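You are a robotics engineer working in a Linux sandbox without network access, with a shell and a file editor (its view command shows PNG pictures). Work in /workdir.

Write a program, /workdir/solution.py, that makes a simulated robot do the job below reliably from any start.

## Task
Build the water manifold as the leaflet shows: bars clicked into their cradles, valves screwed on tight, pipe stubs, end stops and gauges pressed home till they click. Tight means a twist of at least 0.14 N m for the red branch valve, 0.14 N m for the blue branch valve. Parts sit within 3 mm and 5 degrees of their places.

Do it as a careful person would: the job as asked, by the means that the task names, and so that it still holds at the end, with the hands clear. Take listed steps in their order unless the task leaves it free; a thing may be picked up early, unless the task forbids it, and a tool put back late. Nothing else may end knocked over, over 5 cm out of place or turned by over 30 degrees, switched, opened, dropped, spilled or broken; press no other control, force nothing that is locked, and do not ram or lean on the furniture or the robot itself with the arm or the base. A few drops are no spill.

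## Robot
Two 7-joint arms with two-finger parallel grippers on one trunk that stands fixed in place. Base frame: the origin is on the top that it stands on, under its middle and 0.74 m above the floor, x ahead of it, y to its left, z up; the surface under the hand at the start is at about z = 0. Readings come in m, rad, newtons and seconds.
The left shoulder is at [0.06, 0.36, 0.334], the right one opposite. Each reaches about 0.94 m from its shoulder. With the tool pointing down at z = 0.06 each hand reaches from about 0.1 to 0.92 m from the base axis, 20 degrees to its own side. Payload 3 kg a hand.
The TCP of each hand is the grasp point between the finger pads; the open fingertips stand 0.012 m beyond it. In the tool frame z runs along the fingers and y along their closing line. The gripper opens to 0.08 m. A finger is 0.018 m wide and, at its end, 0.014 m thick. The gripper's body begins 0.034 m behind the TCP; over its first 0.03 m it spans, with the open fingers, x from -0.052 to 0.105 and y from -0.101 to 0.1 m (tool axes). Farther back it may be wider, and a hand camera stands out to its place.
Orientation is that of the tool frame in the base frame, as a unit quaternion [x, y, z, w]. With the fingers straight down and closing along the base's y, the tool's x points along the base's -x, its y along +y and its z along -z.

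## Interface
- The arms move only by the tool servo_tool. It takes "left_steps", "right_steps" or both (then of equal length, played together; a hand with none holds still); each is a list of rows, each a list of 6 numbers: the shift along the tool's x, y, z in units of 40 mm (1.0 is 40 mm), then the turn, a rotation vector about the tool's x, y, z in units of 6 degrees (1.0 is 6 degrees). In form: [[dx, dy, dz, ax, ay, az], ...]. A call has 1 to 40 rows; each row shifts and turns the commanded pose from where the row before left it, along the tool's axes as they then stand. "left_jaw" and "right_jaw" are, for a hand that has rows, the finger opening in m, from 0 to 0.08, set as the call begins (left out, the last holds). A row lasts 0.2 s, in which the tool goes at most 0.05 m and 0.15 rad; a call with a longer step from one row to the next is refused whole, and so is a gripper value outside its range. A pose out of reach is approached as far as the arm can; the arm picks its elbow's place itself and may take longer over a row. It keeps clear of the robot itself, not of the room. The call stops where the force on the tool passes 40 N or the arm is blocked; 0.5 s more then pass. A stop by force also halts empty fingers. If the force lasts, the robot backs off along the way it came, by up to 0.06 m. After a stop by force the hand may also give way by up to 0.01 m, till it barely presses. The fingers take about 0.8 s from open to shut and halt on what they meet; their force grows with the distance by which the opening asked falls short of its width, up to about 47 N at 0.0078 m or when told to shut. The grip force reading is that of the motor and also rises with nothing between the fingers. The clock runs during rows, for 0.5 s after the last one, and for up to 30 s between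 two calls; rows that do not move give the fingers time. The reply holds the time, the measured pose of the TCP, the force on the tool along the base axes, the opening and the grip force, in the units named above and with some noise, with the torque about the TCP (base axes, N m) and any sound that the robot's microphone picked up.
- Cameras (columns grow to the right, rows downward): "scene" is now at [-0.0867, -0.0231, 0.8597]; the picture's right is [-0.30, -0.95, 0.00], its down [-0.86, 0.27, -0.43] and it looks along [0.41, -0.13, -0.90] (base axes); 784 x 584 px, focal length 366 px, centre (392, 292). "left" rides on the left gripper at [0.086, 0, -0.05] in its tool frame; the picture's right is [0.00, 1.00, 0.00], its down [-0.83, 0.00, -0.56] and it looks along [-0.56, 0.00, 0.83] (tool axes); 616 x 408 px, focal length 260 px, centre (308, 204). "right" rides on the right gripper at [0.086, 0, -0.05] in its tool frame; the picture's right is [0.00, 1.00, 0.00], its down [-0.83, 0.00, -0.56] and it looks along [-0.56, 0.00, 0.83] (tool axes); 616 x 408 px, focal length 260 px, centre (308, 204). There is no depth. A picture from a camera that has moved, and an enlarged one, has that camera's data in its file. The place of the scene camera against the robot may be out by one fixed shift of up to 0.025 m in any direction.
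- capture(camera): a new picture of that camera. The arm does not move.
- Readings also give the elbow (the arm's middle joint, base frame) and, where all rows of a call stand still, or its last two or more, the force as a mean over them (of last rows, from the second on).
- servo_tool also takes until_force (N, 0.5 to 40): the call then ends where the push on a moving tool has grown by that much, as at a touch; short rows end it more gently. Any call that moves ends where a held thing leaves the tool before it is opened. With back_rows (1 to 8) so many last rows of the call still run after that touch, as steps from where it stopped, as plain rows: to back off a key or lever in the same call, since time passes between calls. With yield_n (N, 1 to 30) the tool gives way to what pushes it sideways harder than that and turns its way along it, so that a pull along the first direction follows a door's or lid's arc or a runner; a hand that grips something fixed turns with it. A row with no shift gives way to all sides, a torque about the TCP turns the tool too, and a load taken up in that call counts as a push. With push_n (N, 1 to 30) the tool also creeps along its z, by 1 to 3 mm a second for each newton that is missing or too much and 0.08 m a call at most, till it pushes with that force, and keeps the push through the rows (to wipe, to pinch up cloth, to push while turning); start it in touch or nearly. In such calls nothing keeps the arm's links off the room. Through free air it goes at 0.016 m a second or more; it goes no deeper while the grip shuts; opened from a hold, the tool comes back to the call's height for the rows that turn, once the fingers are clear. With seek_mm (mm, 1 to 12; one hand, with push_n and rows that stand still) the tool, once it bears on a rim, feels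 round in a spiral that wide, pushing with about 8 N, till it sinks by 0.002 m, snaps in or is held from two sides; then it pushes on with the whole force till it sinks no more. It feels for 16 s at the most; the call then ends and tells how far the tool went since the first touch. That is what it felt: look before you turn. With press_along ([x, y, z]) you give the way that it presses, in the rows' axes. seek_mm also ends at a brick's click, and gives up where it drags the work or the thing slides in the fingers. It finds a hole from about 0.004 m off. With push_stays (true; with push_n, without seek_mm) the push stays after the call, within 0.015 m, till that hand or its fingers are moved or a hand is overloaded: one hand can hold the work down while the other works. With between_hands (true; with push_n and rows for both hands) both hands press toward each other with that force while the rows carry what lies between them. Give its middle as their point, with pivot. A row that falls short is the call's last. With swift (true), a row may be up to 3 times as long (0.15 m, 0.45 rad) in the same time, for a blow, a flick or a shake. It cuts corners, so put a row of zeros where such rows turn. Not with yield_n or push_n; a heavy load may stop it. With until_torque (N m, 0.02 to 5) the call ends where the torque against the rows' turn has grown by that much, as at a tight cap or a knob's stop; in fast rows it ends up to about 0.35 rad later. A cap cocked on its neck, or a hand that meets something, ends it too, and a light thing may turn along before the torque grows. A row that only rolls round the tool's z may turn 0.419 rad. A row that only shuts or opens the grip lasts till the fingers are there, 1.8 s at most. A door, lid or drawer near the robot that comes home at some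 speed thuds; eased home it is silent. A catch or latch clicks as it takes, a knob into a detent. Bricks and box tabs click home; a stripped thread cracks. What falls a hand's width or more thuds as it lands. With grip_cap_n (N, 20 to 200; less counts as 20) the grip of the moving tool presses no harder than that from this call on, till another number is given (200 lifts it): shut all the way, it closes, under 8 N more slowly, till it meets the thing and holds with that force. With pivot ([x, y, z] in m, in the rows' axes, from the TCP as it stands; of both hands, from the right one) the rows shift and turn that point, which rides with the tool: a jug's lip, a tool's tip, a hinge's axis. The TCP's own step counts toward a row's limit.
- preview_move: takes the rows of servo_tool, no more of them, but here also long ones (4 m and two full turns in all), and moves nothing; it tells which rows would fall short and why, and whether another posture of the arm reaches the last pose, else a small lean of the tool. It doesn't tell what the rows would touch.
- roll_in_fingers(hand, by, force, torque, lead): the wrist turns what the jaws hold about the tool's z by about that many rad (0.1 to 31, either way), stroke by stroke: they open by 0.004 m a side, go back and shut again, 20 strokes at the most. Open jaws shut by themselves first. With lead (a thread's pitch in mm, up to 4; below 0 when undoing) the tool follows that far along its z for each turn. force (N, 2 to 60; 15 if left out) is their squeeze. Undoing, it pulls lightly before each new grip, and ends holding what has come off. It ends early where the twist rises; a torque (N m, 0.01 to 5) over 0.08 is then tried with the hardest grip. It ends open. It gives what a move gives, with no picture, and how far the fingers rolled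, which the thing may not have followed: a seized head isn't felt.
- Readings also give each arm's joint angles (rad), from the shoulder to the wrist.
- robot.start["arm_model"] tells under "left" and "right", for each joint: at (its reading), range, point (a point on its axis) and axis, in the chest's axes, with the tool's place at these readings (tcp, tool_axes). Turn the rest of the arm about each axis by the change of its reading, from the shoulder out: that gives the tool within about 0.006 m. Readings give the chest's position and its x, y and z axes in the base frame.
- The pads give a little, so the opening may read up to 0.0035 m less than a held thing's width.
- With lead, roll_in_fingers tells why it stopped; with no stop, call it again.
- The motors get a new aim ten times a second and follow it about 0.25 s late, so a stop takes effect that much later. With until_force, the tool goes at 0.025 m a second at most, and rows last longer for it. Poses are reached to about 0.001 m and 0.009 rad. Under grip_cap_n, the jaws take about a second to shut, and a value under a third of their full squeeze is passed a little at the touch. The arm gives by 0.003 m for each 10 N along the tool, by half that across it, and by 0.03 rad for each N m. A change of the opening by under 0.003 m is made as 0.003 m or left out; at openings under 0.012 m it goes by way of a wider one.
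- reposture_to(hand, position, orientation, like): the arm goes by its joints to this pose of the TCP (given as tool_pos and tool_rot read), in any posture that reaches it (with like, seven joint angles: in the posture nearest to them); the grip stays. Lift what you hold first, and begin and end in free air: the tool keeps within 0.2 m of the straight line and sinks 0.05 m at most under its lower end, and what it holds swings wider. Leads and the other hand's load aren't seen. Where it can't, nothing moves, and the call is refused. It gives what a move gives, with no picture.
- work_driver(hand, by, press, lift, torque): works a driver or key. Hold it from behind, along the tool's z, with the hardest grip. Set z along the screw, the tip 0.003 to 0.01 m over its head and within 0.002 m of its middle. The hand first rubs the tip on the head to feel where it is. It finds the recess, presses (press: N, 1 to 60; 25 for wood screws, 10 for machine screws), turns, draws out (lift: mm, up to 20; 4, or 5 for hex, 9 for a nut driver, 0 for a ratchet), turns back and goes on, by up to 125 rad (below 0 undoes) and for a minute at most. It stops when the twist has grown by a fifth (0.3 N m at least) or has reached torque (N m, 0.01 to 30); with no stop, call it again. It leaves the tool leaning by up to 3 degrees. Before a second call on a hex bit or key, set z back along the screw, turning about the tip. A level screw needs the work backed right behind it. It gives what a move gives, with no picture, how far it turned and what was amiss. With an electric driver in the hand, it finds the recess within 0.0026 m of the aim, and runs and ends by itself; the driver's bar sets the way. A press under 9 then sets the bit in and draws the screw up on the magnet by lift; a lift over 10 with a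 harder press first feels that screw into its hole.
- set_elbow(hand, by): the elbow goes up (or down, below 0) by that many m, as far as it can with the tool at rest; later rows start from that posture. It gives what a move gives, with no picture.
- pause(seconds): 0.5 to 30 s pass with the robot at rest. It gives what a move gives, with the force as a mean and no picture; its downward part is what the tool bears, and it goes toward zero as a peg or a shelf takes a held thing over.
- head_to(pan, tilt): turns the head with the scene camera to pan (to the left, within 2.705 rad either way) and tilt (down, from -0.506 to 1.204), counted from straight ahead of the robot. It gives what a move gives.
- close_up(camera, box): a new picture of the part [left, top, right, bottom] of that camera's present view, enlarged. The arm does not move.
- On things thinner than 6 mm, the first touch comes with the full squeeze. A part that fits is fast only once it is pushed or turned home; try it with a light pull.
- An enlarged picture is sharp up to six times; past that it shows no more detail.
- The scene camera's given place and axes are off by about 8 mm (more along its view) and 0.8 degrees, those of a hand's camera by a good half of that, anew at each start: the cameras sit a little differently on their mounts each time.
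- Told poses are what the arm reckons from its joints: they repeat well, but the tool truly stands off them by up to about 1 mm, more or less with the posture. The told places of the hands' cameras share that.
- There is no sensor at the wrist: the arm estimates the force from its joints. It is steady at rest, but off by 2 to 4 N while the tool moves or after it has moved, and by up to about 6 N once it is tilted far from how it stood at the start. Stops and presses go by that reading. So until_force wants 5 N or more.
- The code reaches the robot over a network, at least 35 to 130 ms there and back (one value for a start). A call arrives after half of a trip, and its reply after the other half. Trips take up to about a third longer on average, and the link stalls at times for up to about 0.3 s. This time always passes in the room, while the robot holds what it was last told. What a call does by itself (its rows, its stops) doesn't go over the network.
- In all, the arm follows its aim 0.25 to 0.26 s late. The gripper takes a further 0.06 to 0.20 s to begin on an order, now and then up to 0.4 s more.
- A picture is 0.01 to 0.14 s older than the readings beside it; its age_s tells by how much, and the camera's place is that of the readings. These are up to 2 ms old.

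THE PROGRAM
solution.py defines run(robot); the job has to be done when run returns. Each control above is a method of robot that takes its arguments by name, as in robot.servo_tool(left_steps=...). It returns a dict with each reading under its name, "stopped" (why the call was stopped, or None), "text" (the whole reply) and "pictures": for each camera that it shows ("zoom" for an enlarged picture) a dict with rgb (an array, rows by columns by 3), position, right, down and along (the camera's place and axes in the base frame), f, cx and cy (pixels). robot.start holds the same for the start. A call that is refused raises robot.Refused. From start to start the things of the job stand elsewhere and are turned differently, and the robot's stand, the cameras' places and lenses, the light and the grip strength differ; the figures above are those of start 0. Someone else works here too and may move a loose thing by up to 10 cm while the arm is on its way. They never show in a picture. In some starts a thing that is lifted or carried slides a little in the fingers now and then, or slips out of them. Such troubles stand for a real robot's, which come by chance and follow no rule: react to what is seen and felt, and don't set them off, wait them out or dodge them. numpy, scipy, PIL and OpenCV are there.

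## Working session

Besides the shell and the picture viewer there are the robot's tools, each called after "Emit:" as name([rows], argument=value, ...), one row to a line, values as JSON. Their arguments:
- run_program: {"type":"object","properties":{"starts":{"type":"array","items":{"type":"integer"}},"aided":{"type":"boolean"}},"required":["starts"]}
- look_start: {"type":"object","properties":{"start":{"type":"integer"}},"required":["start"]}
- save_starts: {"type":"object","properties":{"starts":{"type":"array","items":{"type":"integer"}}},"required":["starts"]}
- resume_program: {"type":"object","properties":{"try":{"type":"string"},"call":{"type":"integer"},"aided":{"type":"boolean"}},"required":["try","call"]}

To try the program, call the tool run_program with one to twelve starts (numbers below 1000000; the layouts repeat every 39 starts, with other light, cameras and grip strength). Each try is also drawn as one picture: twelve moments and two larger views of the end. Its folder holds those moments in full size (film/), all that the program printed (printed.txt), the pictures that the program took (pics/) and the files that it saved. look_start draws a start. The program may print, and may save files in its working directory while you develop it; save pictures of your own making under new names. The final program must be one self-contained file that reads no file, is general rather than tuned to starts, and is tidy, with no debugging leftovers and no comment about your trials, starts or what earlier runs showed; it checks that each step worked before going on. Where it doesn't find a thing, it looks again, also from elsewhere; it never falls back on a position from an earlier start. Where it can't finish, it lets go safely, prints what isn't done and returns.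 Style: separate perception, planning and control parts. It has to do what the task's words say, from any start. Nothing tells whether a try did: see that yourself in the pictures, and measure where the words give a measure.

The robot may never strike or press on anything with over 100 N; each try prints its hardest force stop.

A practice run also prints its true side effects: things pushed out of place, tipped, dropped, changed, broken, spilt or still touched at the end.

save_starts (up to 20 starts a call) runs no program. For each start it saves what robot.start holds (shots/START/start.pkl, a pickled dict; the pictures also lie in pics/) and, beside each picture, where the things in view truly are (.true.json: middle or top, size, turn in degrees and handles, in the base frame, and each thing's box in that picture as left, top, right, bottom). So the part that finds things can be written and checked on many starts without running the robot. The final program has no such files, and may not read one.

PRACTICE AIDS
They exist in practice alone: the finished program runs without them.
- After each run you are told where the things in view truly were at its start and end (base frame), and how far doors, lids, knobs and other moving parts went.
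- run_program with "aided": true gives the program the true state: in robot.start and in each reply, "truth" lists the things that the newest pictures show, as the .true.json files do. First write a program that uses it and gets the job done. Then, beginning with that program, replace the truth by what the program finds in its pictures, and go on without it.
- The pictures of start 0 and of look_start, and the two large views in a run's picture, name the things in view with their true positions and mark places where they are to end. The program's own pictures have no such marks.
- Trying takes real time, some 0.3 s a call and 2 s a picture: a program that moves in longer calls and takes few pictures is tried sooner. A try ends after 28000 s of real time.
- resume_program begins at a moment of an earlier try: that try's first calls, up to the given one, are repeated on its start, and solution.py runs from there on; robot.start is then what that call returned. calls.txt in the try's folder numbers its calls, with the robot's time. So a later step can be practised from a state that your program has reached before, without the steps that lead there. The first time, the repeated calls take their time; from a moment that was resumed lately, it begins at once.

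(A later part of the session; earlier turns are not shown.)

```bash
cd /workdir && cat src/70_skills.py
```

```text
# ======================================================================================
# Control: handling the parts
# ======================================================================================

THREAD_TURNS, THREAD_PITCH = 3, 1.5 * MM
THREAD_PUSH = 13  # N, to set a valve on the start of its thread
TOUCH = 6  # N, a force that is surely more than the reading's error
WEIGHTS = {"bar": 5.5, "valve": 2.0}  # N; the other parts weigh next to nothing
# A part that has gone in stands less than this above its place.
SUNK = {**dict.fromkeys(DEPTHS, 13 * MM), "bar": 3.5 * MM, "valve": 8.3 * MM}


class Astray(Setback):
    """A part is not where it was put."""

    def __init__(self, part):
        super().__init__(f"the {part} is not where it was put")
        self.part = part


class Fitter:
    """Takes parts, sets them down, puts them on and presses them home."""

    def __init__(self, pilot, planner):
        self.pilot, self.planner = pilot, planner
        self.body, self.scene = pilot.body, pilot.scene
        self.move = self.hold = None  # the move whose part is in a hand, and how it sits there

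    # --- Taking and leaving -----------------------------------------------------------

    def approach(self, move):
        """Goes over a part and looks; gives the tool pose to take it in, or None if things have changed."""
        hand, thing, planned = move.hand, move.thing, move.thing.pose
        self.pilot.go_empty(move.pick, move.grasp.opening)
        views = self.pilot.look(hand)
        self.scene.update(views, thing.middle, 0.1)
        if thing in self.scene.loose and not self.scene.confirm(thing, views):
            self.scene.loose.remove(thing)
        tool = thing.pose @ inverse(planned) @ move.grasp.tool
        distance, angle = gap(tool, move.grasp.tool)
        if thing in self.scene.loose and distance < 8 * MM and angle < 10 * DEG and np.isfinite(
                crowding(self.pilot.room(hand), tool[None], Load(move.grasp.opening), PICK_LIFT, 0.7 * MM)[0]):
            return tool
        return None

    def lower(self, hand, tool, force=9):
        """Brings the tool gently to a pose; gives how far above it a touch stopped it."""
        stopped = self.body.glide(hand, tool, until_force=force)
        if stopped and self.body.tool(hand)[2, 3] - tool[2, 3] > 2 * MM:
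            before = self.body.force(hand)[2]
            self.body.stay(hand, 2)
            if max(before, self.body.force(hand)[2]) < 3:
                stopped = self.body.glide(hand, tool, until_force=force)
        return max(self.body.tool(hand)[2, 3] - tool[2, 3], 0.0) if stopped else 0.0

    def lift(self, hand, height):
        return self.body.glide(hand, raised(self.body.aims[hand], height), step=0.012)

    def take(self, move, tool):
        body, hand = self.body, move.hand
        body.glide(hand, raised(tool, PICK_LIFT), still=1)
        if self.lower(hand, raised(tool, 1 * MM)) > 2 * MM:
            raise Setback(f"something is in the way to the {move.thing}")
        body.settle(hand, tool)
        off = (inverse(body.tool(hand)) @ tool)[:3, 3] * (1 - EY)
        body.stay(hand, jaw=0.0)
        if abs(body.width(hand) + 1 * MM - move.grasp.width) > 4.5 * MM:
            body.stay(hand, jaw=move.grasp.opening)
            raise Setback(f"the fingers missed the {move.thing}")
        self.scene.loose.remove(move.thing)
        self.move, self.hold = move, shift(*off) @ move.grasp.hold
        if move.way != "slide":
            self.lift(hand, PICK_LIFT)
        self.check_grip()
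        if move.way != "slide" and move.thing.kind == "bar":
            self.study_hold()

    def check_grip(self):
        if self.body.width(self.move.hand) < self.move.grasp.width - 9 * MM:
            raise Setback(f"the {self.move.thing} slipped out of the fingers")

    def held(self):
        return Thing(self.move.thing.kind, self.move.thing.colour, self.body.tool(self.move.hand) @ self.hold)

    def bring(self, station):
        self.pilot.go(station, Load(self.body.width(station.hand), self.move.thing, self.hold))
        self.check_grip()

    def study_hold(self):
        """Sees how the part sits in the fingers; gives the views."""
        hand = self.move.hand
        views = self.pilot.look(hand, close=True)
        self.check_grip()
        part = self.held()
        if fit_in_hand(part, self.body.tool(hand), self.body.width(hand), views, self.scene.things) > 0.2:
            self.hold = inverse(self.body.tool(hand)) @ part.pose
        return views

    def release(self, lift):
        """Opens the fingers and raises the hand; gives the pose that the part was left in."""
        move, pose = self.move, self.held().pose
        self.body.stay(move.hand, jaw=move.grasp.opening)
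        self.move = None
        self.lift(move.hand, lift)
        return pose

    def set_down(self, station, target):
        """Leaves the held part in a pose on the bench."""
        move, hand = self.move, self.move.hand
        self.bring(station)
        self.scene.update(self.study_hold(), target[:3, 3], 0.1, [self.held()])
        floor = carry(target, move.thing.shape.corners)[:, 2].min()
        for tool in [*between(station.tool, target @ inverse(self.hold), 3)[::-1], station.tool]:
            tool = raised(tool, floor - 0.5 * MM - carry(tool @ self.hold, move.thing.shape.corners)[:, 2].min())
            fall = 1 * MM - carry(tool, Load(move.grasp.opening).shape.corners)[:, 2].min()
            if fall <= 0:
                break
        tool = raised(tool, max(fall, 0))
        self.body.glide(hand, raised(tool, station.lift), still=1)
        zero = self.body.force(hand)
        short = self.lower(hand, tool)
        self.check_grip()
        if short > 10 * MM and not (move.thing.racked and self.seek(hand, tool) < 10 * MM):
            raise Setback(f"something is where the {move.thing} was to go")
        self.bear(hand, zero, 1)
        self.leave(station.lift)

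    def leave(self, lift):
        """Lets go of a part on the bench, and looks how it came to rest."""
        thing, hand = self.move.thing, self.move.hand
        thing.pose = self.release(lift)
        thing.pose = at_rest(thing.kind, thing.pose, BOARD_TOP * self.scene.on_board(thing))
        self.scene.loose.append(thing)
        if not self.scene.confirm(thing, self.pilot.look(hand)):
            self.scene.loose.remove(thing)
            self.pilot.look_over(thing.middle)

    def slide(self, move):
        stopped = self.body.glide(move.hand, raised(move.target @ inverse(self.hold), 0.5 * MM), step=0.008, turn=0.05,
                                  until_force=20)
        self.leave(move.drop.lift)
        if stopped:
            raise Setback(f"the {move.thing} would not slide")

    # --- Putting on -------------------------------------------------------------------

    def aim(self, place):
        """Looks at the held part and at what it goes on; gives the tool pose that has the part home."""
        views, nominal = self.study_hold(), place.base.part if place.base else self.scene.board
        base = Thing(nominal.kind, nominal.colour, nominal.pose)
        turn = 0.0 if base.kind in ROUND else 0.1 if base.kind == "valve" else 0.004
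        others = without(self.scene.things, nominal) + [self.held()]
        if fit(base, views, others, frame(p=base.middle), (1.5 * MM, 1.5 * MM, 0, 0, 0, turn)) < 0.15:
            base.pose = nominal.pose
            score, _, shown = agreement(base, views, others)
            if place.base and self.body.pops and score < -0.3 and shown > 0.2:
                raise Astray(nominal)
        moved = base.pose @ inverse(nominal.pose) if base.kind != "valve" else frame(p=base.pose[:3, 3] - nominal.pose[:3, 3])
        return moved @ self.move.target @ inverse(self.hold)

    def seek(self, hand, home):
        """Feels round for the hole; gives how far above home the tool then is."""
        tool = self.body.tool(hand)
        self.body.stay(hand, 3, push_n=10, seek_mm=5, press_along=(-tool[2, :3]).tolist())
        return self.body.tool(hand)[2, 3] - home[2, 3]

    def feel_down(self, hand, zero, floor, least, force=TOUCH):
        """Lowers the tool till it bears on something or is this far over a floor; gives how far over it is.

        It gives way sideways, and takes shorter steps near the floor and in touch.
        """
        body = self.body
        for _ in range(24):
            excess, height = body.force(hand) - zero, body.tool(hand)[2, 3] - floor
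            sideways = GIVE[:2] * excess[:2] * (np.linalg.norm(excess[:2]) > 4)
            step = 3 * MM if height > 5 * MM and excess[2] < 4 else 1.2 * MM
            if height < least or excess[2] > force or body.nudge(hand, (*sideways, -step)):
                break
        return body.tool(hand)[2, 3] - floor

    def put_on(self, place):
        """Lowers the held part into its place; gives the force reading of no touch, and the tool's height when it's home."""
        body, hand, kind = self.body, self.move.hand, place.part.kind
        for height in DEPTHS[kind] + np.array([18, 5]) * MM:
            home = self.aim(place)
            if gap(home, self.move.drop.tool)[1] > 20 * DEG:
                raise Setback(f"the {place.part} has turned in the fingers")
            stopped = body.glide(hand, raised(home, height), step=0.008, still=2, until_force=12)
            if stopped and gap(body.tool(hand), raised(home, height))[0] > 4 * MM:
                raise Setback(f"something is where the {place.part} was to go")
        body.settle(hand, raised(home, height))
        body.nudge(hand, -2 * MM * EZ)
        zero, level, floor = body.force(hand), body.moment(hand), home[2, 3]
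        self.feel_down(hand, zero, floor, 8 * MM)
        borne_at = np.cross(EZ, body.moment(hand) - level)
        rim = 12 * MM if kind == "bar" else SUNK[kind]
        for least, force in ((-3 * MM, TOUCH), (rim, 2 * TOUCH), (-3 * MM, TOUCH)):  # a firmer push finds a chamfer
            height = self.feel_down(hand, zero, floor, least, force)
        if height > rim:
            self.seek(hand, home)
        if kind == "bar":
            along = place.part.pose[:3, 0]
            self.ease_in(hand, zero, floor, -np.copysign(1, borne_at @ along) * along)
        self.check_grip()
        return zero, floor

    def ease_in(self, hand, zero, floor, direction):
        """Draws a bar whose end rests on a cradle's wall along till it drops in: one way, then the other."""
        for way, steps in ((direction, 5), (-direction, 9)):
            for _ in range(steps):
                if self.feel_down(hand, zero, floor, -3 * MM) < SUNK["bar"]:
                    return
                if (zero - self.body.force(hand)) @ way > 12 or self.body.nudge(hand, 1 * MM * way):
                    break

    def bear(self, hand, zero, wanted, clicks=np.inf):
        """Makes the hand press down with a force, giving way sideways, unless so many clicks are in before.

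        It reckons with the stiffest arm when it eases off, so that it never pulls.
        """
        for _ in range(7):
            excess = self.body.force(hand) - zero - wanted * EZ
            settled = abs(excess[2]) < 2.5 and np.linalg.norm(excess[:2]) < 4
            give = GIVE * (1, 1, 0.4 if excess[2] > 0 else 0.7)
            if settled or self.body.clicks >= clicks or self.body.nudge(hand, give * excess):
                break

    def press(self, hand, zero, clicks, most=34):
        """Presses down harder and harder till so many clicks are in, and tells whether they are."""
        for wanted in np.linspace(12, most - zero[2], 6):
            self.bear(hand, zero, wanted, clicks)
        return self.body.clicks >= clicks

    def mount(self, place):
        """Puts the held part on and lets go.

        Only a round part that has slid right in is clicked home in the hand: any other would strain the bar's catch.
        """
        body, hand, kind, lift = self.body, self.move.hand, place.part.kind, self.move.drop.lift
        self.bring(self.move.drop)
        clicks = body.clicks + (kind != "valve")
        for _ in range(3):
            zero, floor = self.put_on(place)
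            height = body.tool(hand)[2, 3] - floor
            if height < SUNK[kind]:
                if kind == "valve":
                    self.bear(hand, zero, THREAD_PUSH)
                elif kind != "bar" and height < 4 * MM:
                    self.press(hand, zero, clicks)
                self.bear(hand, zero, WEIGHTS.get(kind, 3) + 4)
                place.clicks = clicks
                self.scene.mounted.append(place.part)
                self.release(lift)
                return
            self.lift(hand, floor + DEPTHS[kind] + 15 * MM - body.aims[hand][2, 3])
        raise Setback(f"the {place.part} does not go in")

    def press_home(self, part, clicks):
        """Presses on a mounted part with the shut fingers till so many clicks are in."""
        body, station = self.body, self.planner.pressing_station(part)
        if station is None:
            raise OutOfReach(f"no hand gets over the {part}")
        hand = station.hand
        self.go(station, 0.0)
        self.lower(hand, raised(station.tool, SUNK[part.kind] + 7 * MM))
        body.nudge(hand, -2 * MM * EZ)
        zero = body.force(hand)
        there = self.feel_down(hand, zero, station.tool[2, 3], -6 * MM) > -5 * MM
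        if there and not self.press(hand, zero, clicks, 37):
            body.nudge(hand, -3 * MM * EZ)
        self.lift(hand, station.hover[2, 3] - body.aims[hand][2, 3])
        if not there:
            raise Astray(part)

    def go(self, station, opening):
        """Takes an empty hand to a station, which is shunned from then on if that fails."""
        self.planner.shunned.append(station)
        self.pilot.go_empty(station, opening)
        self.planner.shunned.pop()


class Screwer:
    """Screws a valve down, stroke by stroke, by the flats of its neck.

    A tight valve forces the jaws apart as they turn on. That is felt, and it keeps the twist within bounds.
    The thread has whole turns, so the lever ends up the way it stood when the thread was started.
    """
    HEIGHT, OPENING = VALVE_TOP + 4 * MM, 36 * MM
    SQUEEZE, LEAN = 28, 1.5 * MM  # N in the grip; how far the hand is pushed down against the arm's give
    FLATS, LEG = 60 * DEG, 20 * DEG
    RISE = 5 * MM  # lifts a valve off its thread, not off its stud
    OVERRUN = 0.7 * DEG  # tightening takes the lever this much farther on

    def __init__(self, fitter, place):
        self.fitter, self.body, self.place, self.valve = fitter, fitter.body, place, place.part
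        found = fitter.planner.turning_station(carry(self.valve.pose, self.HEIGHT * EZ), self.OPENING)
        if found is None:
            raise OutOfReach(f"no hand has room to turn the {self.valve}")
        self.station, self.back, self.on = found
        self.hand, self.angle = self.station.hand, 0.0

    def roll(self, angle, offset=None):
        self.angle += angle
        return self.body.roll(self.hand, angle, offset)

    def study(self):
        """The valve on its stud as the hand above sees it from both sides of its lever, and how well that fits."""
        views, rated, valve = [], [], self.valve
        middle, aside = (self.back + self.on) / 2, np.array([35, -35]) * DEG
        facing = middle + wrap(heading(self.station.tool[:3, 0]) - heading(valve.pose[:3, 0]) - middle)
        for angle in np.clip(facing, self.back + aside[0], self.on - aside[0]) + aside:
            self.roll(angle - self.angle)
            views += self.fitter.pilot.look(self.hand, close=True)[1:]
        others = without(self.fitter.scene.things, valve)
        for yaw in ALL_ROUND[::2]:
            seen = Thing(valve.kind, valve.colour, valve.pose @ shift(z=2 * MM) @ spin(EZ, yaw))
            rated.append((agreement(seen, views, others)[0], seen))
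        seen = max(rated, key=lambda r: r[0])[1]
        fit(seen, views, others, seen.pose, (1 * MM, 1 * MM, 3 * MM, 0, 0, 0.3))
        return seen, agreement(seen, views, others)[0]

    def come_down(self, seen, angle):
        """Lowers the open jaws round the neck, square to the first pair of flats from a roll angle on."""
        body, hand = self.body, self.hand
        square = heading(body.aims[hand][:3, 0]) - heading(seen.pose[:3, 0])
        self.roll(angle - self.angle + (square + self.angle - angle) % self.FLATS)
        tool = frame(pointing_down(heading(-body.aims[hand][:3, 0])), (*seen.pose[:2, 3], self.station.tool[2, 3]))
        if self.fitter.lower(hand, tool) > 2 * MM:
            raise Setback(f"something is in the way to the {self.valve}")
        body.settle(hand, tool)

    def restart_thread(self, seen, turn):
        """Lifts the valve off the start of its thread, and sets it on again turned clockwise by an angle."""
        body, hand = self.body, self.hand
        self.come_down(seen, min(self.back + max(-turn, 0), self.on - self.FLATS))
        free = body.tool(hand)[:3, 3]
        body.stay(hand, jaw=0.0, grip_cap_n=self.SQUEEZE)
        body.nudge(hand, (body.tool(hand)[:3, 3] - free) * (1, 1, 0) + self.RISE * EZ)
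        self.roll(np.clip(self.angle + turn, self.back, self.on) - self.angle, np.zeros(3))
        body.nudge(hand, -self.RISE / 2 * EZ)
        zero = body.force(hand)
        for push in (THREAD_PUSH, WEIGHTS["valve"] + 4):
            self.fitter.bear(hand, zero, push)
        body.stay(hand, jaw=self.OPENING, grip_cap_n=200)
        self.fitter.lift(hand, self.station.lift)

    def stroke(self):
        """Grips the valve and turns it, following it down and sideways; gives the angle, and whether it's tight."""
        body, hand, start, widths, tight = self.body, self.hand, self.angle, [], False
        free, sinks = body.tool(hand)[:3, 3], THREAD_PITCH * self.LEG / (2 * np.pi)
        body.stay(hand, jaw=0.0, grip_cap_n=self.SQUEEZE)
        body.nudge(hand, -self.LEAN * EZ)
        while self.angle + self.LEG <= self.on and not tight:
            widths.append(body.width(hand))
            pulled = (body.tool(hand)[:3, 3] - free) * (1, 1, 0)
            free = free + pulled
            if self.roll(self.LEG, pulled - sinks * EZ):
                break
            tight = body.width(hand) > min(widths) + 0.5 * MM
        body.stay(hand, jaw=self.OPENING, grip_cap_n=200)
        body.nudge(hand, (self.LEAN + len(widths) * sinks) * EZ)
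        return self.angle - start, tight

    def screw(self):
        """Sets the lever the way the leaflet shows it, and turns the valve down its thread and tight."""
        place, turned, tight = self.place, 0.0, False
        self.fitter.go(self.station, self.OPENING)
        for tries_left in (2, 1, 0):
            seen, score = self.study()
            if score < 0.15 and not place.turns:
                raise Astray(self.valve)
            turn = wrap(heading(seen.pose[:3, 0]) - heading(self.valve.pose[:3, 0])) - self.OVERRUN
            if place.turns or abs(turn) < 4 * DEG or not tries_left:
                break
            self.restart_thread(seen, turn)
        self.come_down(seen, self.back)
        while turned < 2 * np.pi * (THREAD_TURNS + 1) and not tight:
            self.roll(-((self.angle - self.back) // self.FLATS) * self.FLATS)
            angle, tight = self.stroke()
            turned += angle
        self.fitter.lift(self.hand, self.station.lift)
        place.turns += turned / (2 * np.pi)
        place.tight = tight and place.turns > THREAD_TURNS - 0.5
```

```bash
cd /workdir && cat src/46_grasp.py src/48_plan.py
```

```text
# ======================================================================================
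# Planning: ways to take hold
# ======================================================================================

# How high on a part's axis the TCP lies when it takes the part from above, and the width there.
TOP_GRIPS = {"bar": (41.5 * MM, 20 * MM), "valve": (57 * MM, 24.5 * MM), "short stub": (60 * MM, 16 * MM),
             "long stub": (90 * MM, 16 * MM), "end stop": (18 * MM, 24.8 * MM), "gauge": (33 * MM, 42 * MM)}
LEANS = np.array([0, 15, -15, 30, -30, 45]) * DEG
RIGHTING_LEANS = np.array([44, 39, 48, -28, -23, -31]) * DEG
TIP_GAP = 2.2 * MM  # the fingertips keep this far above what a thing rests on
WIDE_OPEN = 80 * MM


@dataclass
class Grasp:
    """A tool pose in which a hand takes a thing as it rests."""
    tool: np.ndarray
    width: float
    cost: float
    lifts: bool = True  # if not, it is only good for sliding the thing
    slack: float = 13 * MM  # how much wider than the thing the fingers open
    hold: np.ndarray = None  # the thing's pose in the tool's frame, once the pads have squared it

    @property
    def opening(self):
        return min(self.width + self.slack, WIDE_OPEN)


def standing(thing):
    return bool(thing.axis[2] > 0.9)


def lean_of(tools):
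    return np.arccos(np.clip(-tools[..., 2, 2], -1, 1))


def finger_reach(lean):
    """How far the fingertips of a leaning hand stand below its TCP, and beside it."""
    c, s = np.cos(lean), abs(np.sin(lean))
    return 12 * MM * c + 9 * MM * s, 12 * MM * s + 9 * MM * c


def grasp_at(place, floor, yaw, lean, width, cost):
    """A grasp with the hand leant toward the yaw (which lifts its camera) and its fingertips above a floor."""
    height = max(place[2], floor + finger_reach(lean)[0] + TIP_GAP)
    return Grasp(frame(pointing_down(yaw) @ rot(EY, lean), (*place[:2], height)), width, cost)


def grasps_from_above(thing, floor):
    """Grasps of the upper end of a thing that stands on either end."""
    height, width = TOP_GRIPS[thing.kind]
    leans, cost = LEANS, 0.0
    if thing.kind == "bar":
        floor, cost = floor + BAR_TOP - 0.5 * MM, 3.0
    elif not standing(thing):
        height, width = 5 * MM, 30 * MM if thing.kind == "valve" else 24.8 * MM
        leans = np.r_[LEANS, 50 * DEG, 58 * DEG]
    place, front = carry(thing.pose, height * EZ), heading(thing.pose[:3, 0]) * (thing.kind == "valve")
    askew = 4 * (thing.kind == "valve") * (np.cos(6 * ALL_ROUND) < 0.5)  # a valve only sits true if held by its flats
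    return [grasp_at(place, floor, front + yaw, lean, width, cost + extra + 5 * abs(lean))
            for lean in leans for yaw, extra in zip(ALL_ROUND, askew)]


def grasps_across(thing, floor, place, width, direction, cost):
    """Grasps whose fingers close square to a direction."""
    return [grasp_at(carry(thing.pose, place), floor, heading(direction) + turn, lean, width, cost + 5 * abs(lean))
            for turn in (0, np.pi) for lean in LEANS]


def righting_grasps(thing, floor):
    """Grasps of a lying thing's top end, leant so that a quarter turn of the hand stands it up."""
    height, width = TOP_GRIPS[thing.kind]
    found = []
    for lean in RIGHTING_LEANS:
        beside = finger_reach(lean)[1]
        along = {"bar": BAR_TOP + 2 * MM + beside, "valve": 45.8 * MM + beside, "end stop": 22 * MM}.get(thing.kind, height)
        found.append(grasp_at(carry(thing.pose, along * EZ), floor, heading(thing.axis) + np.pi * (lean < 0), lean,
                              width, 4 * abs(lean - (44 if lean > 0 else -28) * DEG) + (lean < 0)))
    return found


def bar_grasps(bar, floor):
    found = grasps_from_above(bar, floor) if standing(bar) else righting_grasps(bar, floor)
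    for x in np.array([0, 20, -20, 40, -40, 55, -55, 80, -80, 103, -103]) * MM:
        from_stud = abs((x + STUD_PITCH / 2) % STUD_PITCH - STUD_PITCH / 2)
        width = STUD_TOP if from_stud < 12 * MM and not standing(bar) else BAR_TOP
        place = (x, 0, 18 * MM if standing(bar) else width / 2)
        if standing(bar) or not 5 * MM < from_stud < 22 * MM:
            for grasp in grasps_across(bar, floor, place, width, bar.pose[:3, 0], min(abs(x) / 0.028, 2.5) ** 2):
                grasp.lifts = abs(x) < 0.06
                found.append(grasp)
    return found


def lying_grasps(thing, floor):
    height, width = TOP_GRIPS[thing.kind]
    length = thing.shape.corners[:, 2].max()
    found = righting_grasps(thing, floor)
    place = (0, 0, height if thing.kind in ("valve", "gauge") else length / 2)
    found += grasps_across(thing, floor, place, width, thing.axis, 1)
    if thing.kind == "valve":
        found += grasps_across(thing, floor, (0, 0, 1.5 * MM), 31 * MM, thing.axis, 2)
        if abs(thing.pose[2, 0]) < 0.3:
            found += grasps_across(thing, floor, (5.6 * MM, 0, 28 * MM), 37 * MM, thing.axis, 1)
    sideways = np.cross(thing.axis, EZ)
    for aside in (0, 4 * MM, -4 * MM) if length < 72 * MM else ():
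        place = length / 2 * EZ + aside * sideways @ thing.pose[:3, :3]
        found += grasps_across(thing, floor, place, length, sideways, 1.5 + 200 * abs(aside))
    return found


def cramped_grasps(grasp, floor):
    """A grasp leant and turned a little, with the fingers less wide open, for where there's hardly any room."""
    for lean, turn in itertools.product(np.array([0, 7, -7]) * DEG, np.array([0, 10, -10]) * DEG):
        tool = spin(EZ, turn, grasp.tool[:3, 3]) @ grasp.tool @ spin(EY, lean)
        rise = floor + TIP_GAP + finger_reach(lean_of(tool))[0] - tool[2, 3]
        yield replace(grasp, tool=raised(tool, max(rise, 0)), slack=9 * MM, cost=grasp.cost + 1 + 4 * abs(turn))


def grasps(thing, cramped=False):
    """All the ways to take a thing, whatever stands round it."""
    ways = bar_grasps if thing.kind == "bar" else grasps_from_above if abs(thing.axis[2]) > 0.8 else lying_grasps
    floor = thing.points[:, 2].min()
    found = ways(thing, floor)
    if cramped:
        found = [variant for grasp in found for variant in cramped_grasps(grasp, floor)]
    for grasp in found:
        hold = inverse(grasp.tool) @ thing.pose
        axis = hold[:3, 2]
        grasp.hold = turn_onto(axis, axis * (EY if abs(axis[1]) > 0.7 else 1 - EY)) @ hold
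        grasp.cost += 12 * abs(axis[1]) * thing.racked
    return found


# ======================================================================================
# Planning: the leaflet's steps, and the moves that take a part to its place
# ======================================================================================

# How far each part's lower end lies under the rim of what it goes on, when it is home.
DEPTHS = {"bar": 15.5 * MM, "valve": STUD_TOP - BAR_TOP, "short stub": 20 * MM, "long stub": 20 * MM,
          "end stop": 19.5 * MM, "gauge": 19.5 * MM}
PICK_LIFT = 0.07
# Where a bar may be pressed, the best first: on a stud or between two.
BAR_SPOTS = [(x * MM, y * MM, BAR_TOP if x % 80 else STUD_TOP) for x, y in
             ((0, 0), (40, 8), (40, -8), (-40, 8), (-40, -8), (80, 0), (-80, 0))]


@dataclass(eq=False)
class Place:
    """Where a part belongs, on which other place, and how far that step has got."""
    part: Thing
    base: "Place" = None
    clicks: int = 0  # the count of clicks at which the part is home
    turns: float = 0.0  # how far it has been screwed
    tight: bool = False
    done: bool = False

    @property
    def bar(self):
        return self.base.bar if self.base else self.part

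    @property
    def goals(self):
        """The poses that are as good as the part's own."""
        turns = {"bar": (0, np.pi), "valve": (0,)}.get(self.part.kind, ALL_ROUND)
        return self.part.pose @ spin(EZ, np.array(turns))


def leaflet_steps(board):
    """The places in the leaflet's order; the long stubs go at opposite ends of the two rows."""
    places = []

    def add(kind, colour, pose, base):
        places.append(Place(Thing(kind, colour, pose), base))
        return places[-1]
    for colour, x in reversed(ROWS.items()):
        bar = add("bar", colour, board.pose @ shift(x, 0, CRADLE_FLOOR) @ spin(EZ, np.pi / 2), None)
        for k in (-1, 0, 1):
            valve = add("valve", colour, bar.part.pose @ shift(k * STUD_PITCH, 0, BAR_TOP) @ spin(EZ, np.pi / 2), bar)
            kind = "long stub" if k == (1 if colour == RED else -1) else "short stub"
            stub = add(kind, colour, valve.part.pose @ shift(z=VALVE_TOP - DEPTHS[kind]), valve)
            cap = ("gauge", WHITE) if kind == "long stub" else ("end stop", BRASS)
            add(*cap, stub.part.pose @ shift(z=LENGTHS[kind] - DEPTHS[cap[0]]), stub)
    return sorted(places, key=lambda p: list(DEPTHS).index(p.part.kind))


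@dataclass
class Move:
    """One hand takes a thing and leaves it in a new pose; `way` is "mount", "carry" or "slide"."""
    thing: Thing
    grasp: Grasp
    pick: Station
    drop: Station
    way: str

    def __post_init__(self):
        self.hand = self.pick.hand
        self.target = self.drop.tool @ self.grasp.hold
        self.cost = self.grasp.cost + self.pick.cost + self.drop.cost


def unreadiness(pose):
    """How many quarter turns it takes to stand a thing up."""
    return int(pose[2, 2] < 0.8) + int(pose[2, 2] < -0.8)


def difference(thing, a, b):
    """How unlike two poses of a thing are; 1 stands for about 8 cm or 80 degrees."""
    angle = np.arccos(np.clip(a[:3, 2] @ b[:3, 2], -1, 1)) if thing.kind in ROUND else gap(a, b)[1]
    return 12 * np.linalg.norm(carry(a, thing.shape.middle) - carry(b, thing.shape.middle)) + 0.7 * angle


def varied(moves, count=3):
    """The best few of some moves that differ in where or how they leave a thing, and don't leave it as it is."""
    found = []
    for move in sorted(moves, key=lambda m: m.cost):
        if len(found) < count and difference(move.thing, move.target, move.thing.pose) > 0.5 and all(
                difference(move.thing, move.target, m.target) > 1 for m in found):
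            found.append(move)
    return found


def rested(thing, grasp, righted):
    """The tool pose that sets a thing down on the origin, turned toward upright or as it was; None if none does."""
    thing = Thing(thing.kind, thing.colour, grasp.tool @ grasp.hold)
    if not righted:
        turn = turn_onto(thing.pose[:3, :3] @ at_rest(thing.kind, thing.pose, 0)[2, :3], EZ)
    elif thing.axis[2] < -0.8:
        turn = spin(grasp.tool[:3, 1], np.copysign(80 * DEG, -grasp.tool[2, 0]))
    else:
        turn = turn_onto(thing.axis, EZ)
    closing = (turn @ grasp.tool)[:3, 1]
    if abs(closing[2]) > 0.1:
        if righted:
            return None
        turn = turn_onto(closing, closing * (1 - EZ)) @ turn  # the thing rolls into its rest by itself
    turn = spin(EZ, -heading((turn @ grasp.tool)[:3, 1])) @ turn
    tool, bottom = turn @ grasp.tool, carry(turn, thing.points)[:, 2].min()
    fall = max(bottom + TIP_GAP - carry(tool, Load(grasp.opening).shape.corners)[:, 2].min(), 0)
    stands = thing.kind != "end stop" and not unreadiness(turn @ thing.pose)
    if fall > (1 if stands else 6) * MM or lean_of(tool) > 70 * DEG:
        return None
    return shift(*-carry(turn, thing.middle)[:2], fall - bottom) @ tool


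class Workspace:
    """What one hand can do with one thing among the others."""

    def __init__(self, planner, hand, thing, others, cramped=False):
        self.planner, self.hand, self.thing, self.others, self.cramped = planner, hand, thing, others, cramped
        self.room = planner.room(hand, others)

    def picks(self):
        """The grasps that the hand can get to, with their stations, the best first."""
        room, found = self.planner.room(self.hand, self.others + [self.thing]), []
        ways = sorted(grasps(self.thing, self.cramped), key=lambda g: g.width)
        for opening, group in itertools.groupby(ways, lambda g: g.opening):
            group = list(group)
            found += zip(group, self.planner.stations(room, [g.tool for g in group], opening, PICK_LIFT))
        return sorted((p for p in found if p[1]), key=lambda p: p[0].cost + p[1].cost)

    def moves(self, options, lift, way):
        """Moves for a list of options, each a grasp, its station, the tool pose to end in, and a cost."""
        found = []
        for opening in {option[0].opening for option in options}:
            group = [option for option in options if option[0].opening == opening]
            drops = self.planner.stations(self.room, [option[2] for option in group], opening, lift)
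            for (grasp, pick, _, cost), drop in zip(group, drops):
                if drop:
                    drop.cost += cost
                    found.append(Move(self.thing, grasp, pick, drop, way))
        return found

    def mountings(self, place, most_lean):
        picks = [(grasp, pick) for grasp, pick in self.picks if grasp.lifts]
        if self.thing.kind in ROUND:  # of the grasps that hold it alike, the best will do
            holds = [tuple(grasp.hold[:3, 2:].round(3).ravel()) for grasp, _ in picks]
            picks = [picks[k] for k, hold in enumerate(holds) if holds.index(hold) == k]
        options = [(grasp, pick, tool, 5 * lean_of(tool)) for grasp, pick in picks for tool in place.goals @ inverse(grasp.hold)
                   if lean_of(tool) < most_lean and abs(tool[2, 1]) < 0.1]
        batches = (self.moves(options[k:k + 72], DEPTHS[self.thing.kind] + 0.03, "mount") for k in range(0, 288, 72))
        return sorted(next(filter(None, batches), []), key=lambda m: m.cost)[:2]

    def spots(self, fitters, count=8):
        """Open places in easy reach of this arm and of one that goes on from there, with their costs."""
        def stretch(arm):
            return ((np.linalg.norm(grid - arm.foot[:2], axis=1) - 0.45) / 0.2) ** 2
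        scene = self.planner.scene
        grid = np.stack(np.meshgrid(*(np.arange(a, b, 0.02) for a, b in zip(*scene.bench))), -1).reshape(-1, 2)
        grid = grid[within(grid, scene.bench, 0.09) & (grid[:, 0] > 0.17)]
        free = KDTree(self.room.points[:, :2]).query(grid)[0]
        cost = 4 * np.exp(-(free - 0.04) / 0.04) + np.linalg.norm(grid - self.thing.middle[:2], axis=1)
        cost += stretch(self.room.arm) + np.min([stretch(arm) for arm in fitters or [self.room.arm]], axis=0)
        cost[free < 0.04] = np.inf
        found = []
        while len(found) < count and np.isfinite(cost.min()):
            found.append((np.r_[grid[cost.argmin()], 0], cost.min()))
            cost[np.linalg.norm(grid - found[-1][0][:2], axis=1) < 0.09] = np.inf
        if self.thing.kind == "bar" and fitters:
            found += [(carry(scene.board.pose, (0, y, BOARD_TOP)), 2.0) for y in (0, 0.04, -0.04)]
        return found

    def set_downs(self, righted, fitters):
        rests = [(grasp, pick, rested(self.thing, grasp, righted)) for grasp, pick in self.picks if grasp.lifts]
        rests = [(*r, 15 * max(lean_of(r[2]) - 56 * DEG, 0)) for r in rests if r[2] is not None]
        options, spots = [], self.spots(fitters) if rests else []
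        for grasp, pick, rest, steep in sorted(rests, key=lambda r: r[0].cost + r[1].cost + r[3])[:4]:
            points = Load(grasp.opening, self.thing, grasp.hold).points
            for (spot, cost), yaw in itertools.product(spots, ALL_ROUND[::2]):
                tool = shift(*spot) @ spin(EZ, yaw) @ rest
                placed = carry(tool, points)
                free = self.room.nearest(placed[placed[:, 2] > spot[2] * 2.2], 0.06).min()
                if free > 0.012 and within(placed, self.room.bench, 0.04).all():
                    options.append((grasp, pick, tool, steep + cost + 2 * np.exp(-(free - 0.012) / 0.015)))
        return varied(self.moves(options, 0.05, "carry"))

    def slides(self):
        """Moves that pull the thing along the bench into the open."""
        options, arm = [], self.room.arm
        for grasp, pick in self.picks[:2]:
            load = Load(grasp.width, self.thing, grasp.hold)
            steps = np.array([(d * flat(a), turn) for d in (0.05, 0.1, 0.16) for a in ALL_ROUND[::2]
                              for turn in (0, 0.5, -0.5)], dtype=object)
            offsets, turns = np.stack(steps[:, 0]), steps[:, 1].astype(float)
            q, ok = np.tile(pick.low, (len(steps), 1)), np.ones(len(steps), bool)
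            least = min(self.room.nearest(self.thing.points).min() - 1 * MM, 6 * MM)
            for share in np.linspace(0, 1, 13)[1:]:
                tools = frame(p=share * offsets) @ spin(EZ, share * turns, grasp.tool[:3, 3]) @ grasp.tool
                q, reached = arm.follow(q, tools)
                points = carry(tools, load.points)
                free = self.room.nearest(points).min(1)
                ok &= reached & (arm.margin(q) > 0.02) & (self.room.link_clearance(q, load) > 0) & (free > least)
                ok &= (self.room.hand_clearance(tools, load)[0] > 2 * MM) & within(points, self.room.bench, 0.02).all(1)
            options += [(grasp, pick, tool, 4 * np.exp(-room / 0.015)) for tool, room in zip(tools[ok], free[ok])]
        return varied(self.moves(options, 0.05, "slide"), 4)

    def passable(self, move):
        """Whether the thing can be taken from the one station to the other."""
        load = Load(move.grasp.width, move.thing, move.grasp.hold)
        return move.way == "slide" or Router(self.room, load, move.pick.posture, move.drop.posture).route() is not None


class Planner:
    """Chooses the next move from what is known of the room."""

    def __init__(self, arms, scene, posture_of):
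        self.arms, self.scene, self.posture_of = arms, scene, posture_of
        self.shunned = []  # stations that did not work out

    def room(self, hand, things):
        return Room(self.arms[hand], things, self.arms[other(hand)].balls(PARKS), self.scene.bench)

    def stations(self, room, tools, opening, lift):
        """Stations for some tool poses; those near ones that did not work out cost more, and in the end drop out."""
        def marked(station):
            gaps = [gap(station.tool, bad.tool) for bad in self.shunned if bad.hand == station.hand]
            failures = sum(distance < 0.03 and angle < 0.5 for distance, angle in gaps)
            return replace(station, cost=station.cost + 3 * failures) if failures < 4 else None
        found = stations(room, np.array(tools).reshape(-1, 4, 4), Load(opening), lift, self.posture_of(room.arm.hand))
        return [station and marked(station) for station in found]

    def over(self, point, others, opening, tilt=np.eye(4), lift=0.05):
        """For each hand, its stations all round a point: straight down at it, or tilted from there."""
        tools = frame(pointing_down(ALL_ROUND), point) @ tilt
        return {hand: list(filter(None, self.stations(self.room(hand, others), tools, opening, lift))) for hand in HANDS}

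    def pressing_station(self, part):
        """A station where the tips of the shut fingers bear on a mounted part; None if there is none."""
        spots, best = BAR_SPOTS if part.kind == "bar" else [part.shape.corners[:, 2].max() * EZ], None
        for spot, lean in itertools.product(spots, np.array([0, 20, 40, 50]) * DEG):
            extra = 50 * abs(spot[0]) + 3 * lean
            if best is None or extra < best.cost:
                on_tips = spin(EY, lean) @ shift(9 * MM * (lean > 0), 0, -12 * MM)
                found = self.over(carry(part.pose, spot), without(self.scene.things, part), 0.0, on_tips)
                best = cheapest([best] + [replace(s, cost=s.cost + extra) for s in itertools.chain(*found.values())])
        return best

    def free_roll(self, station, opening):
        """How far a hand can roll back and on at a station, by its last joint alone."""
        room, load = self.room(station.hand, self.scene.things), Load(opening)
        arm, rolls = room.arm, np.arange(-60, 61) * 5 * DEG
        q = station.low + np.outer(rolls, np.eye(7)[6] * (arm.axes[6] @ arm.tool[:3, 2]))
        clear = (q[:, 6] > arm.low[6] + 0.15) & (q[:, 6] < arm.high[6] - 0.15)
        clear[clear] = room.link_clearance(q[clear], load) > 0
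        clear[clear] = np.isfinite(crowding(room, station.tool @ spin(EZ, rolls[clear]), load, station.lift))
        back, on = (np.argmin(np.r_[side, False]) for side in (clear[59::-1], clear[61:]))
        return rolls[60 - back], rolls[60 + on]

    def turning_station(self, point, opening):
        """A station over a point where a hand has room to roll, with that room; None if there is none."""
        for lift in (0.05, 0.025):
            found = self.over(point, self.scene.things, opening, lift=lift).values()
            options = [(s, *self.free_roll(s, opening)) for own in found for s in sorted(own, key=lambda s: s.cost)[:9:2]]
            options = [(station, back, on) for station, back, on in options if on - back > 79 * DEG]
            if options:
                return min(options, key=lambda o: o[0].cost + 10 / (o[2] - o[1]))
        return None

    def fitters(self, place, others):
        """The arms that can work at a place."""
        point = carry(place.part.pose, TOP_GRIPS[place.part.kind][0] * EZ)
        found = [self.over(point, others, 0.04, spin(EY, lean * DEG)) for lean in (0, 30)]
        return [self.arms[hand] for hand in HANDS if max(len(f[hand]) for f in found) > 3]

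    def plan(self, thing, place, others, spare, patience=None, cramped=False):
        """The first move of a thing's way to its place, with up to `spare` moves that only shift it.

        Without a place, the thing is just put out of the way.
        """
        spaces = {hand: Workspace(self, hand, thing, others, cramped) for hand in HANDS}
        patience = patience or itertools.repeat(True, 24)

        def leads_on(move, left):
            rest = at_rest(thing.kind, move.target, max(carry(move.target, thing.shape.corners)[:, 2].min(), 0))
            return next(patience, False) and self.plan(Thing(thing.kind, thing.colour, rest), place, others, left, patience)

        def first(moves_of, left=None):
            for move in sorted((m for space in spaces.values() for m in moves_of(space)), key=lambda m: m.cost):
                if spaces[move.hand].passable(move) and (left is None or not place or leads_on(move, left)):
                    return move
            return None
        heavy = thing.kind in ("bar", "valve")
        move = place and first(lambda space: space.mountings(place, (31 if heavy else 63) * DEG))
        if move or (standing(thing) and not spare):
            return move
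        fitters = self.fitters(place, others) if place else []
        if not standing(thing) and thing.kind not in LENGTHS:
            move = first(lambda space: space.set_downs(True, fitters), spare)
        if not move and place and thing.kind == "bar":
            move = first(lambda space: space.mountings(place, 63 * DEG))
        if not move and spare:
            move = first(lambda space: space.set_downs(False, fitters), spare - 1) or first(Workspace.slides, spare - 1)
        return move

    def next_move(self, place):
        """A move for the handiest part of the right kind, else one that clears a neighbour away."""
        parts = [t for t in self.scene.loose if (t.kind, t.colour) == (place.part.kind, place.part.colour)]
        parts.sort(key=lambda t: (not self.scene.on_board(t), unreadiness(t.pose), np.linalg.norm(t.middle - place.part.middle)))
        neighbours = [t for t in self.scene.loose if t.kind != "rack" and not t.racked and t not in parts and any(
            np.linalg.norm(t.middle - part.middle) < 0.06 + part.shape.radius + t.shape.radius for part in parts)]
        strays = list(filter(self.scene.on_board, parts))
        tries = [(t, place, spare) for group in (strays, parts[len(strays):]) for spare in (0, 1, 2) for t in group]
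        return self.first_of(tries + [(t, None, 1) for t in parts + neighbours])

    def first_of(self, tries):
        """The first move that any of some tries (thing, place, spare moves) leads to; cramped grasps come last."""
        moves = (self.plan(thing, place, without(self.scene.things, thing), spare, cramped=cramped)
                 for cramped in (False, True) for thing, place, spare in tries)
        return next(filter(None, moves), None)

    def hemmed_in(self, places):
        """The loose parts by the board that the manifold will keep the hands from, once it has grown."""
        board, order = self.scene.board, list(DEPTHS)
        for thing in [t for t in self.scene.loose if t.kind in ("valve", "end stop", "gauge")]:
            if board.shape.distance(carry(inverse(board.pose), thing.points)).min() < 0.09:
                built = self.scene.fixed + [p.part for p in places if order.index(p.part.kind) <= order.index(thing.kind)]
                if not any(g.cost + s.cost < 8 for hand in HANDS for g, s in Workspace(self, hand, thing, built).picks):
                    yield thing
```

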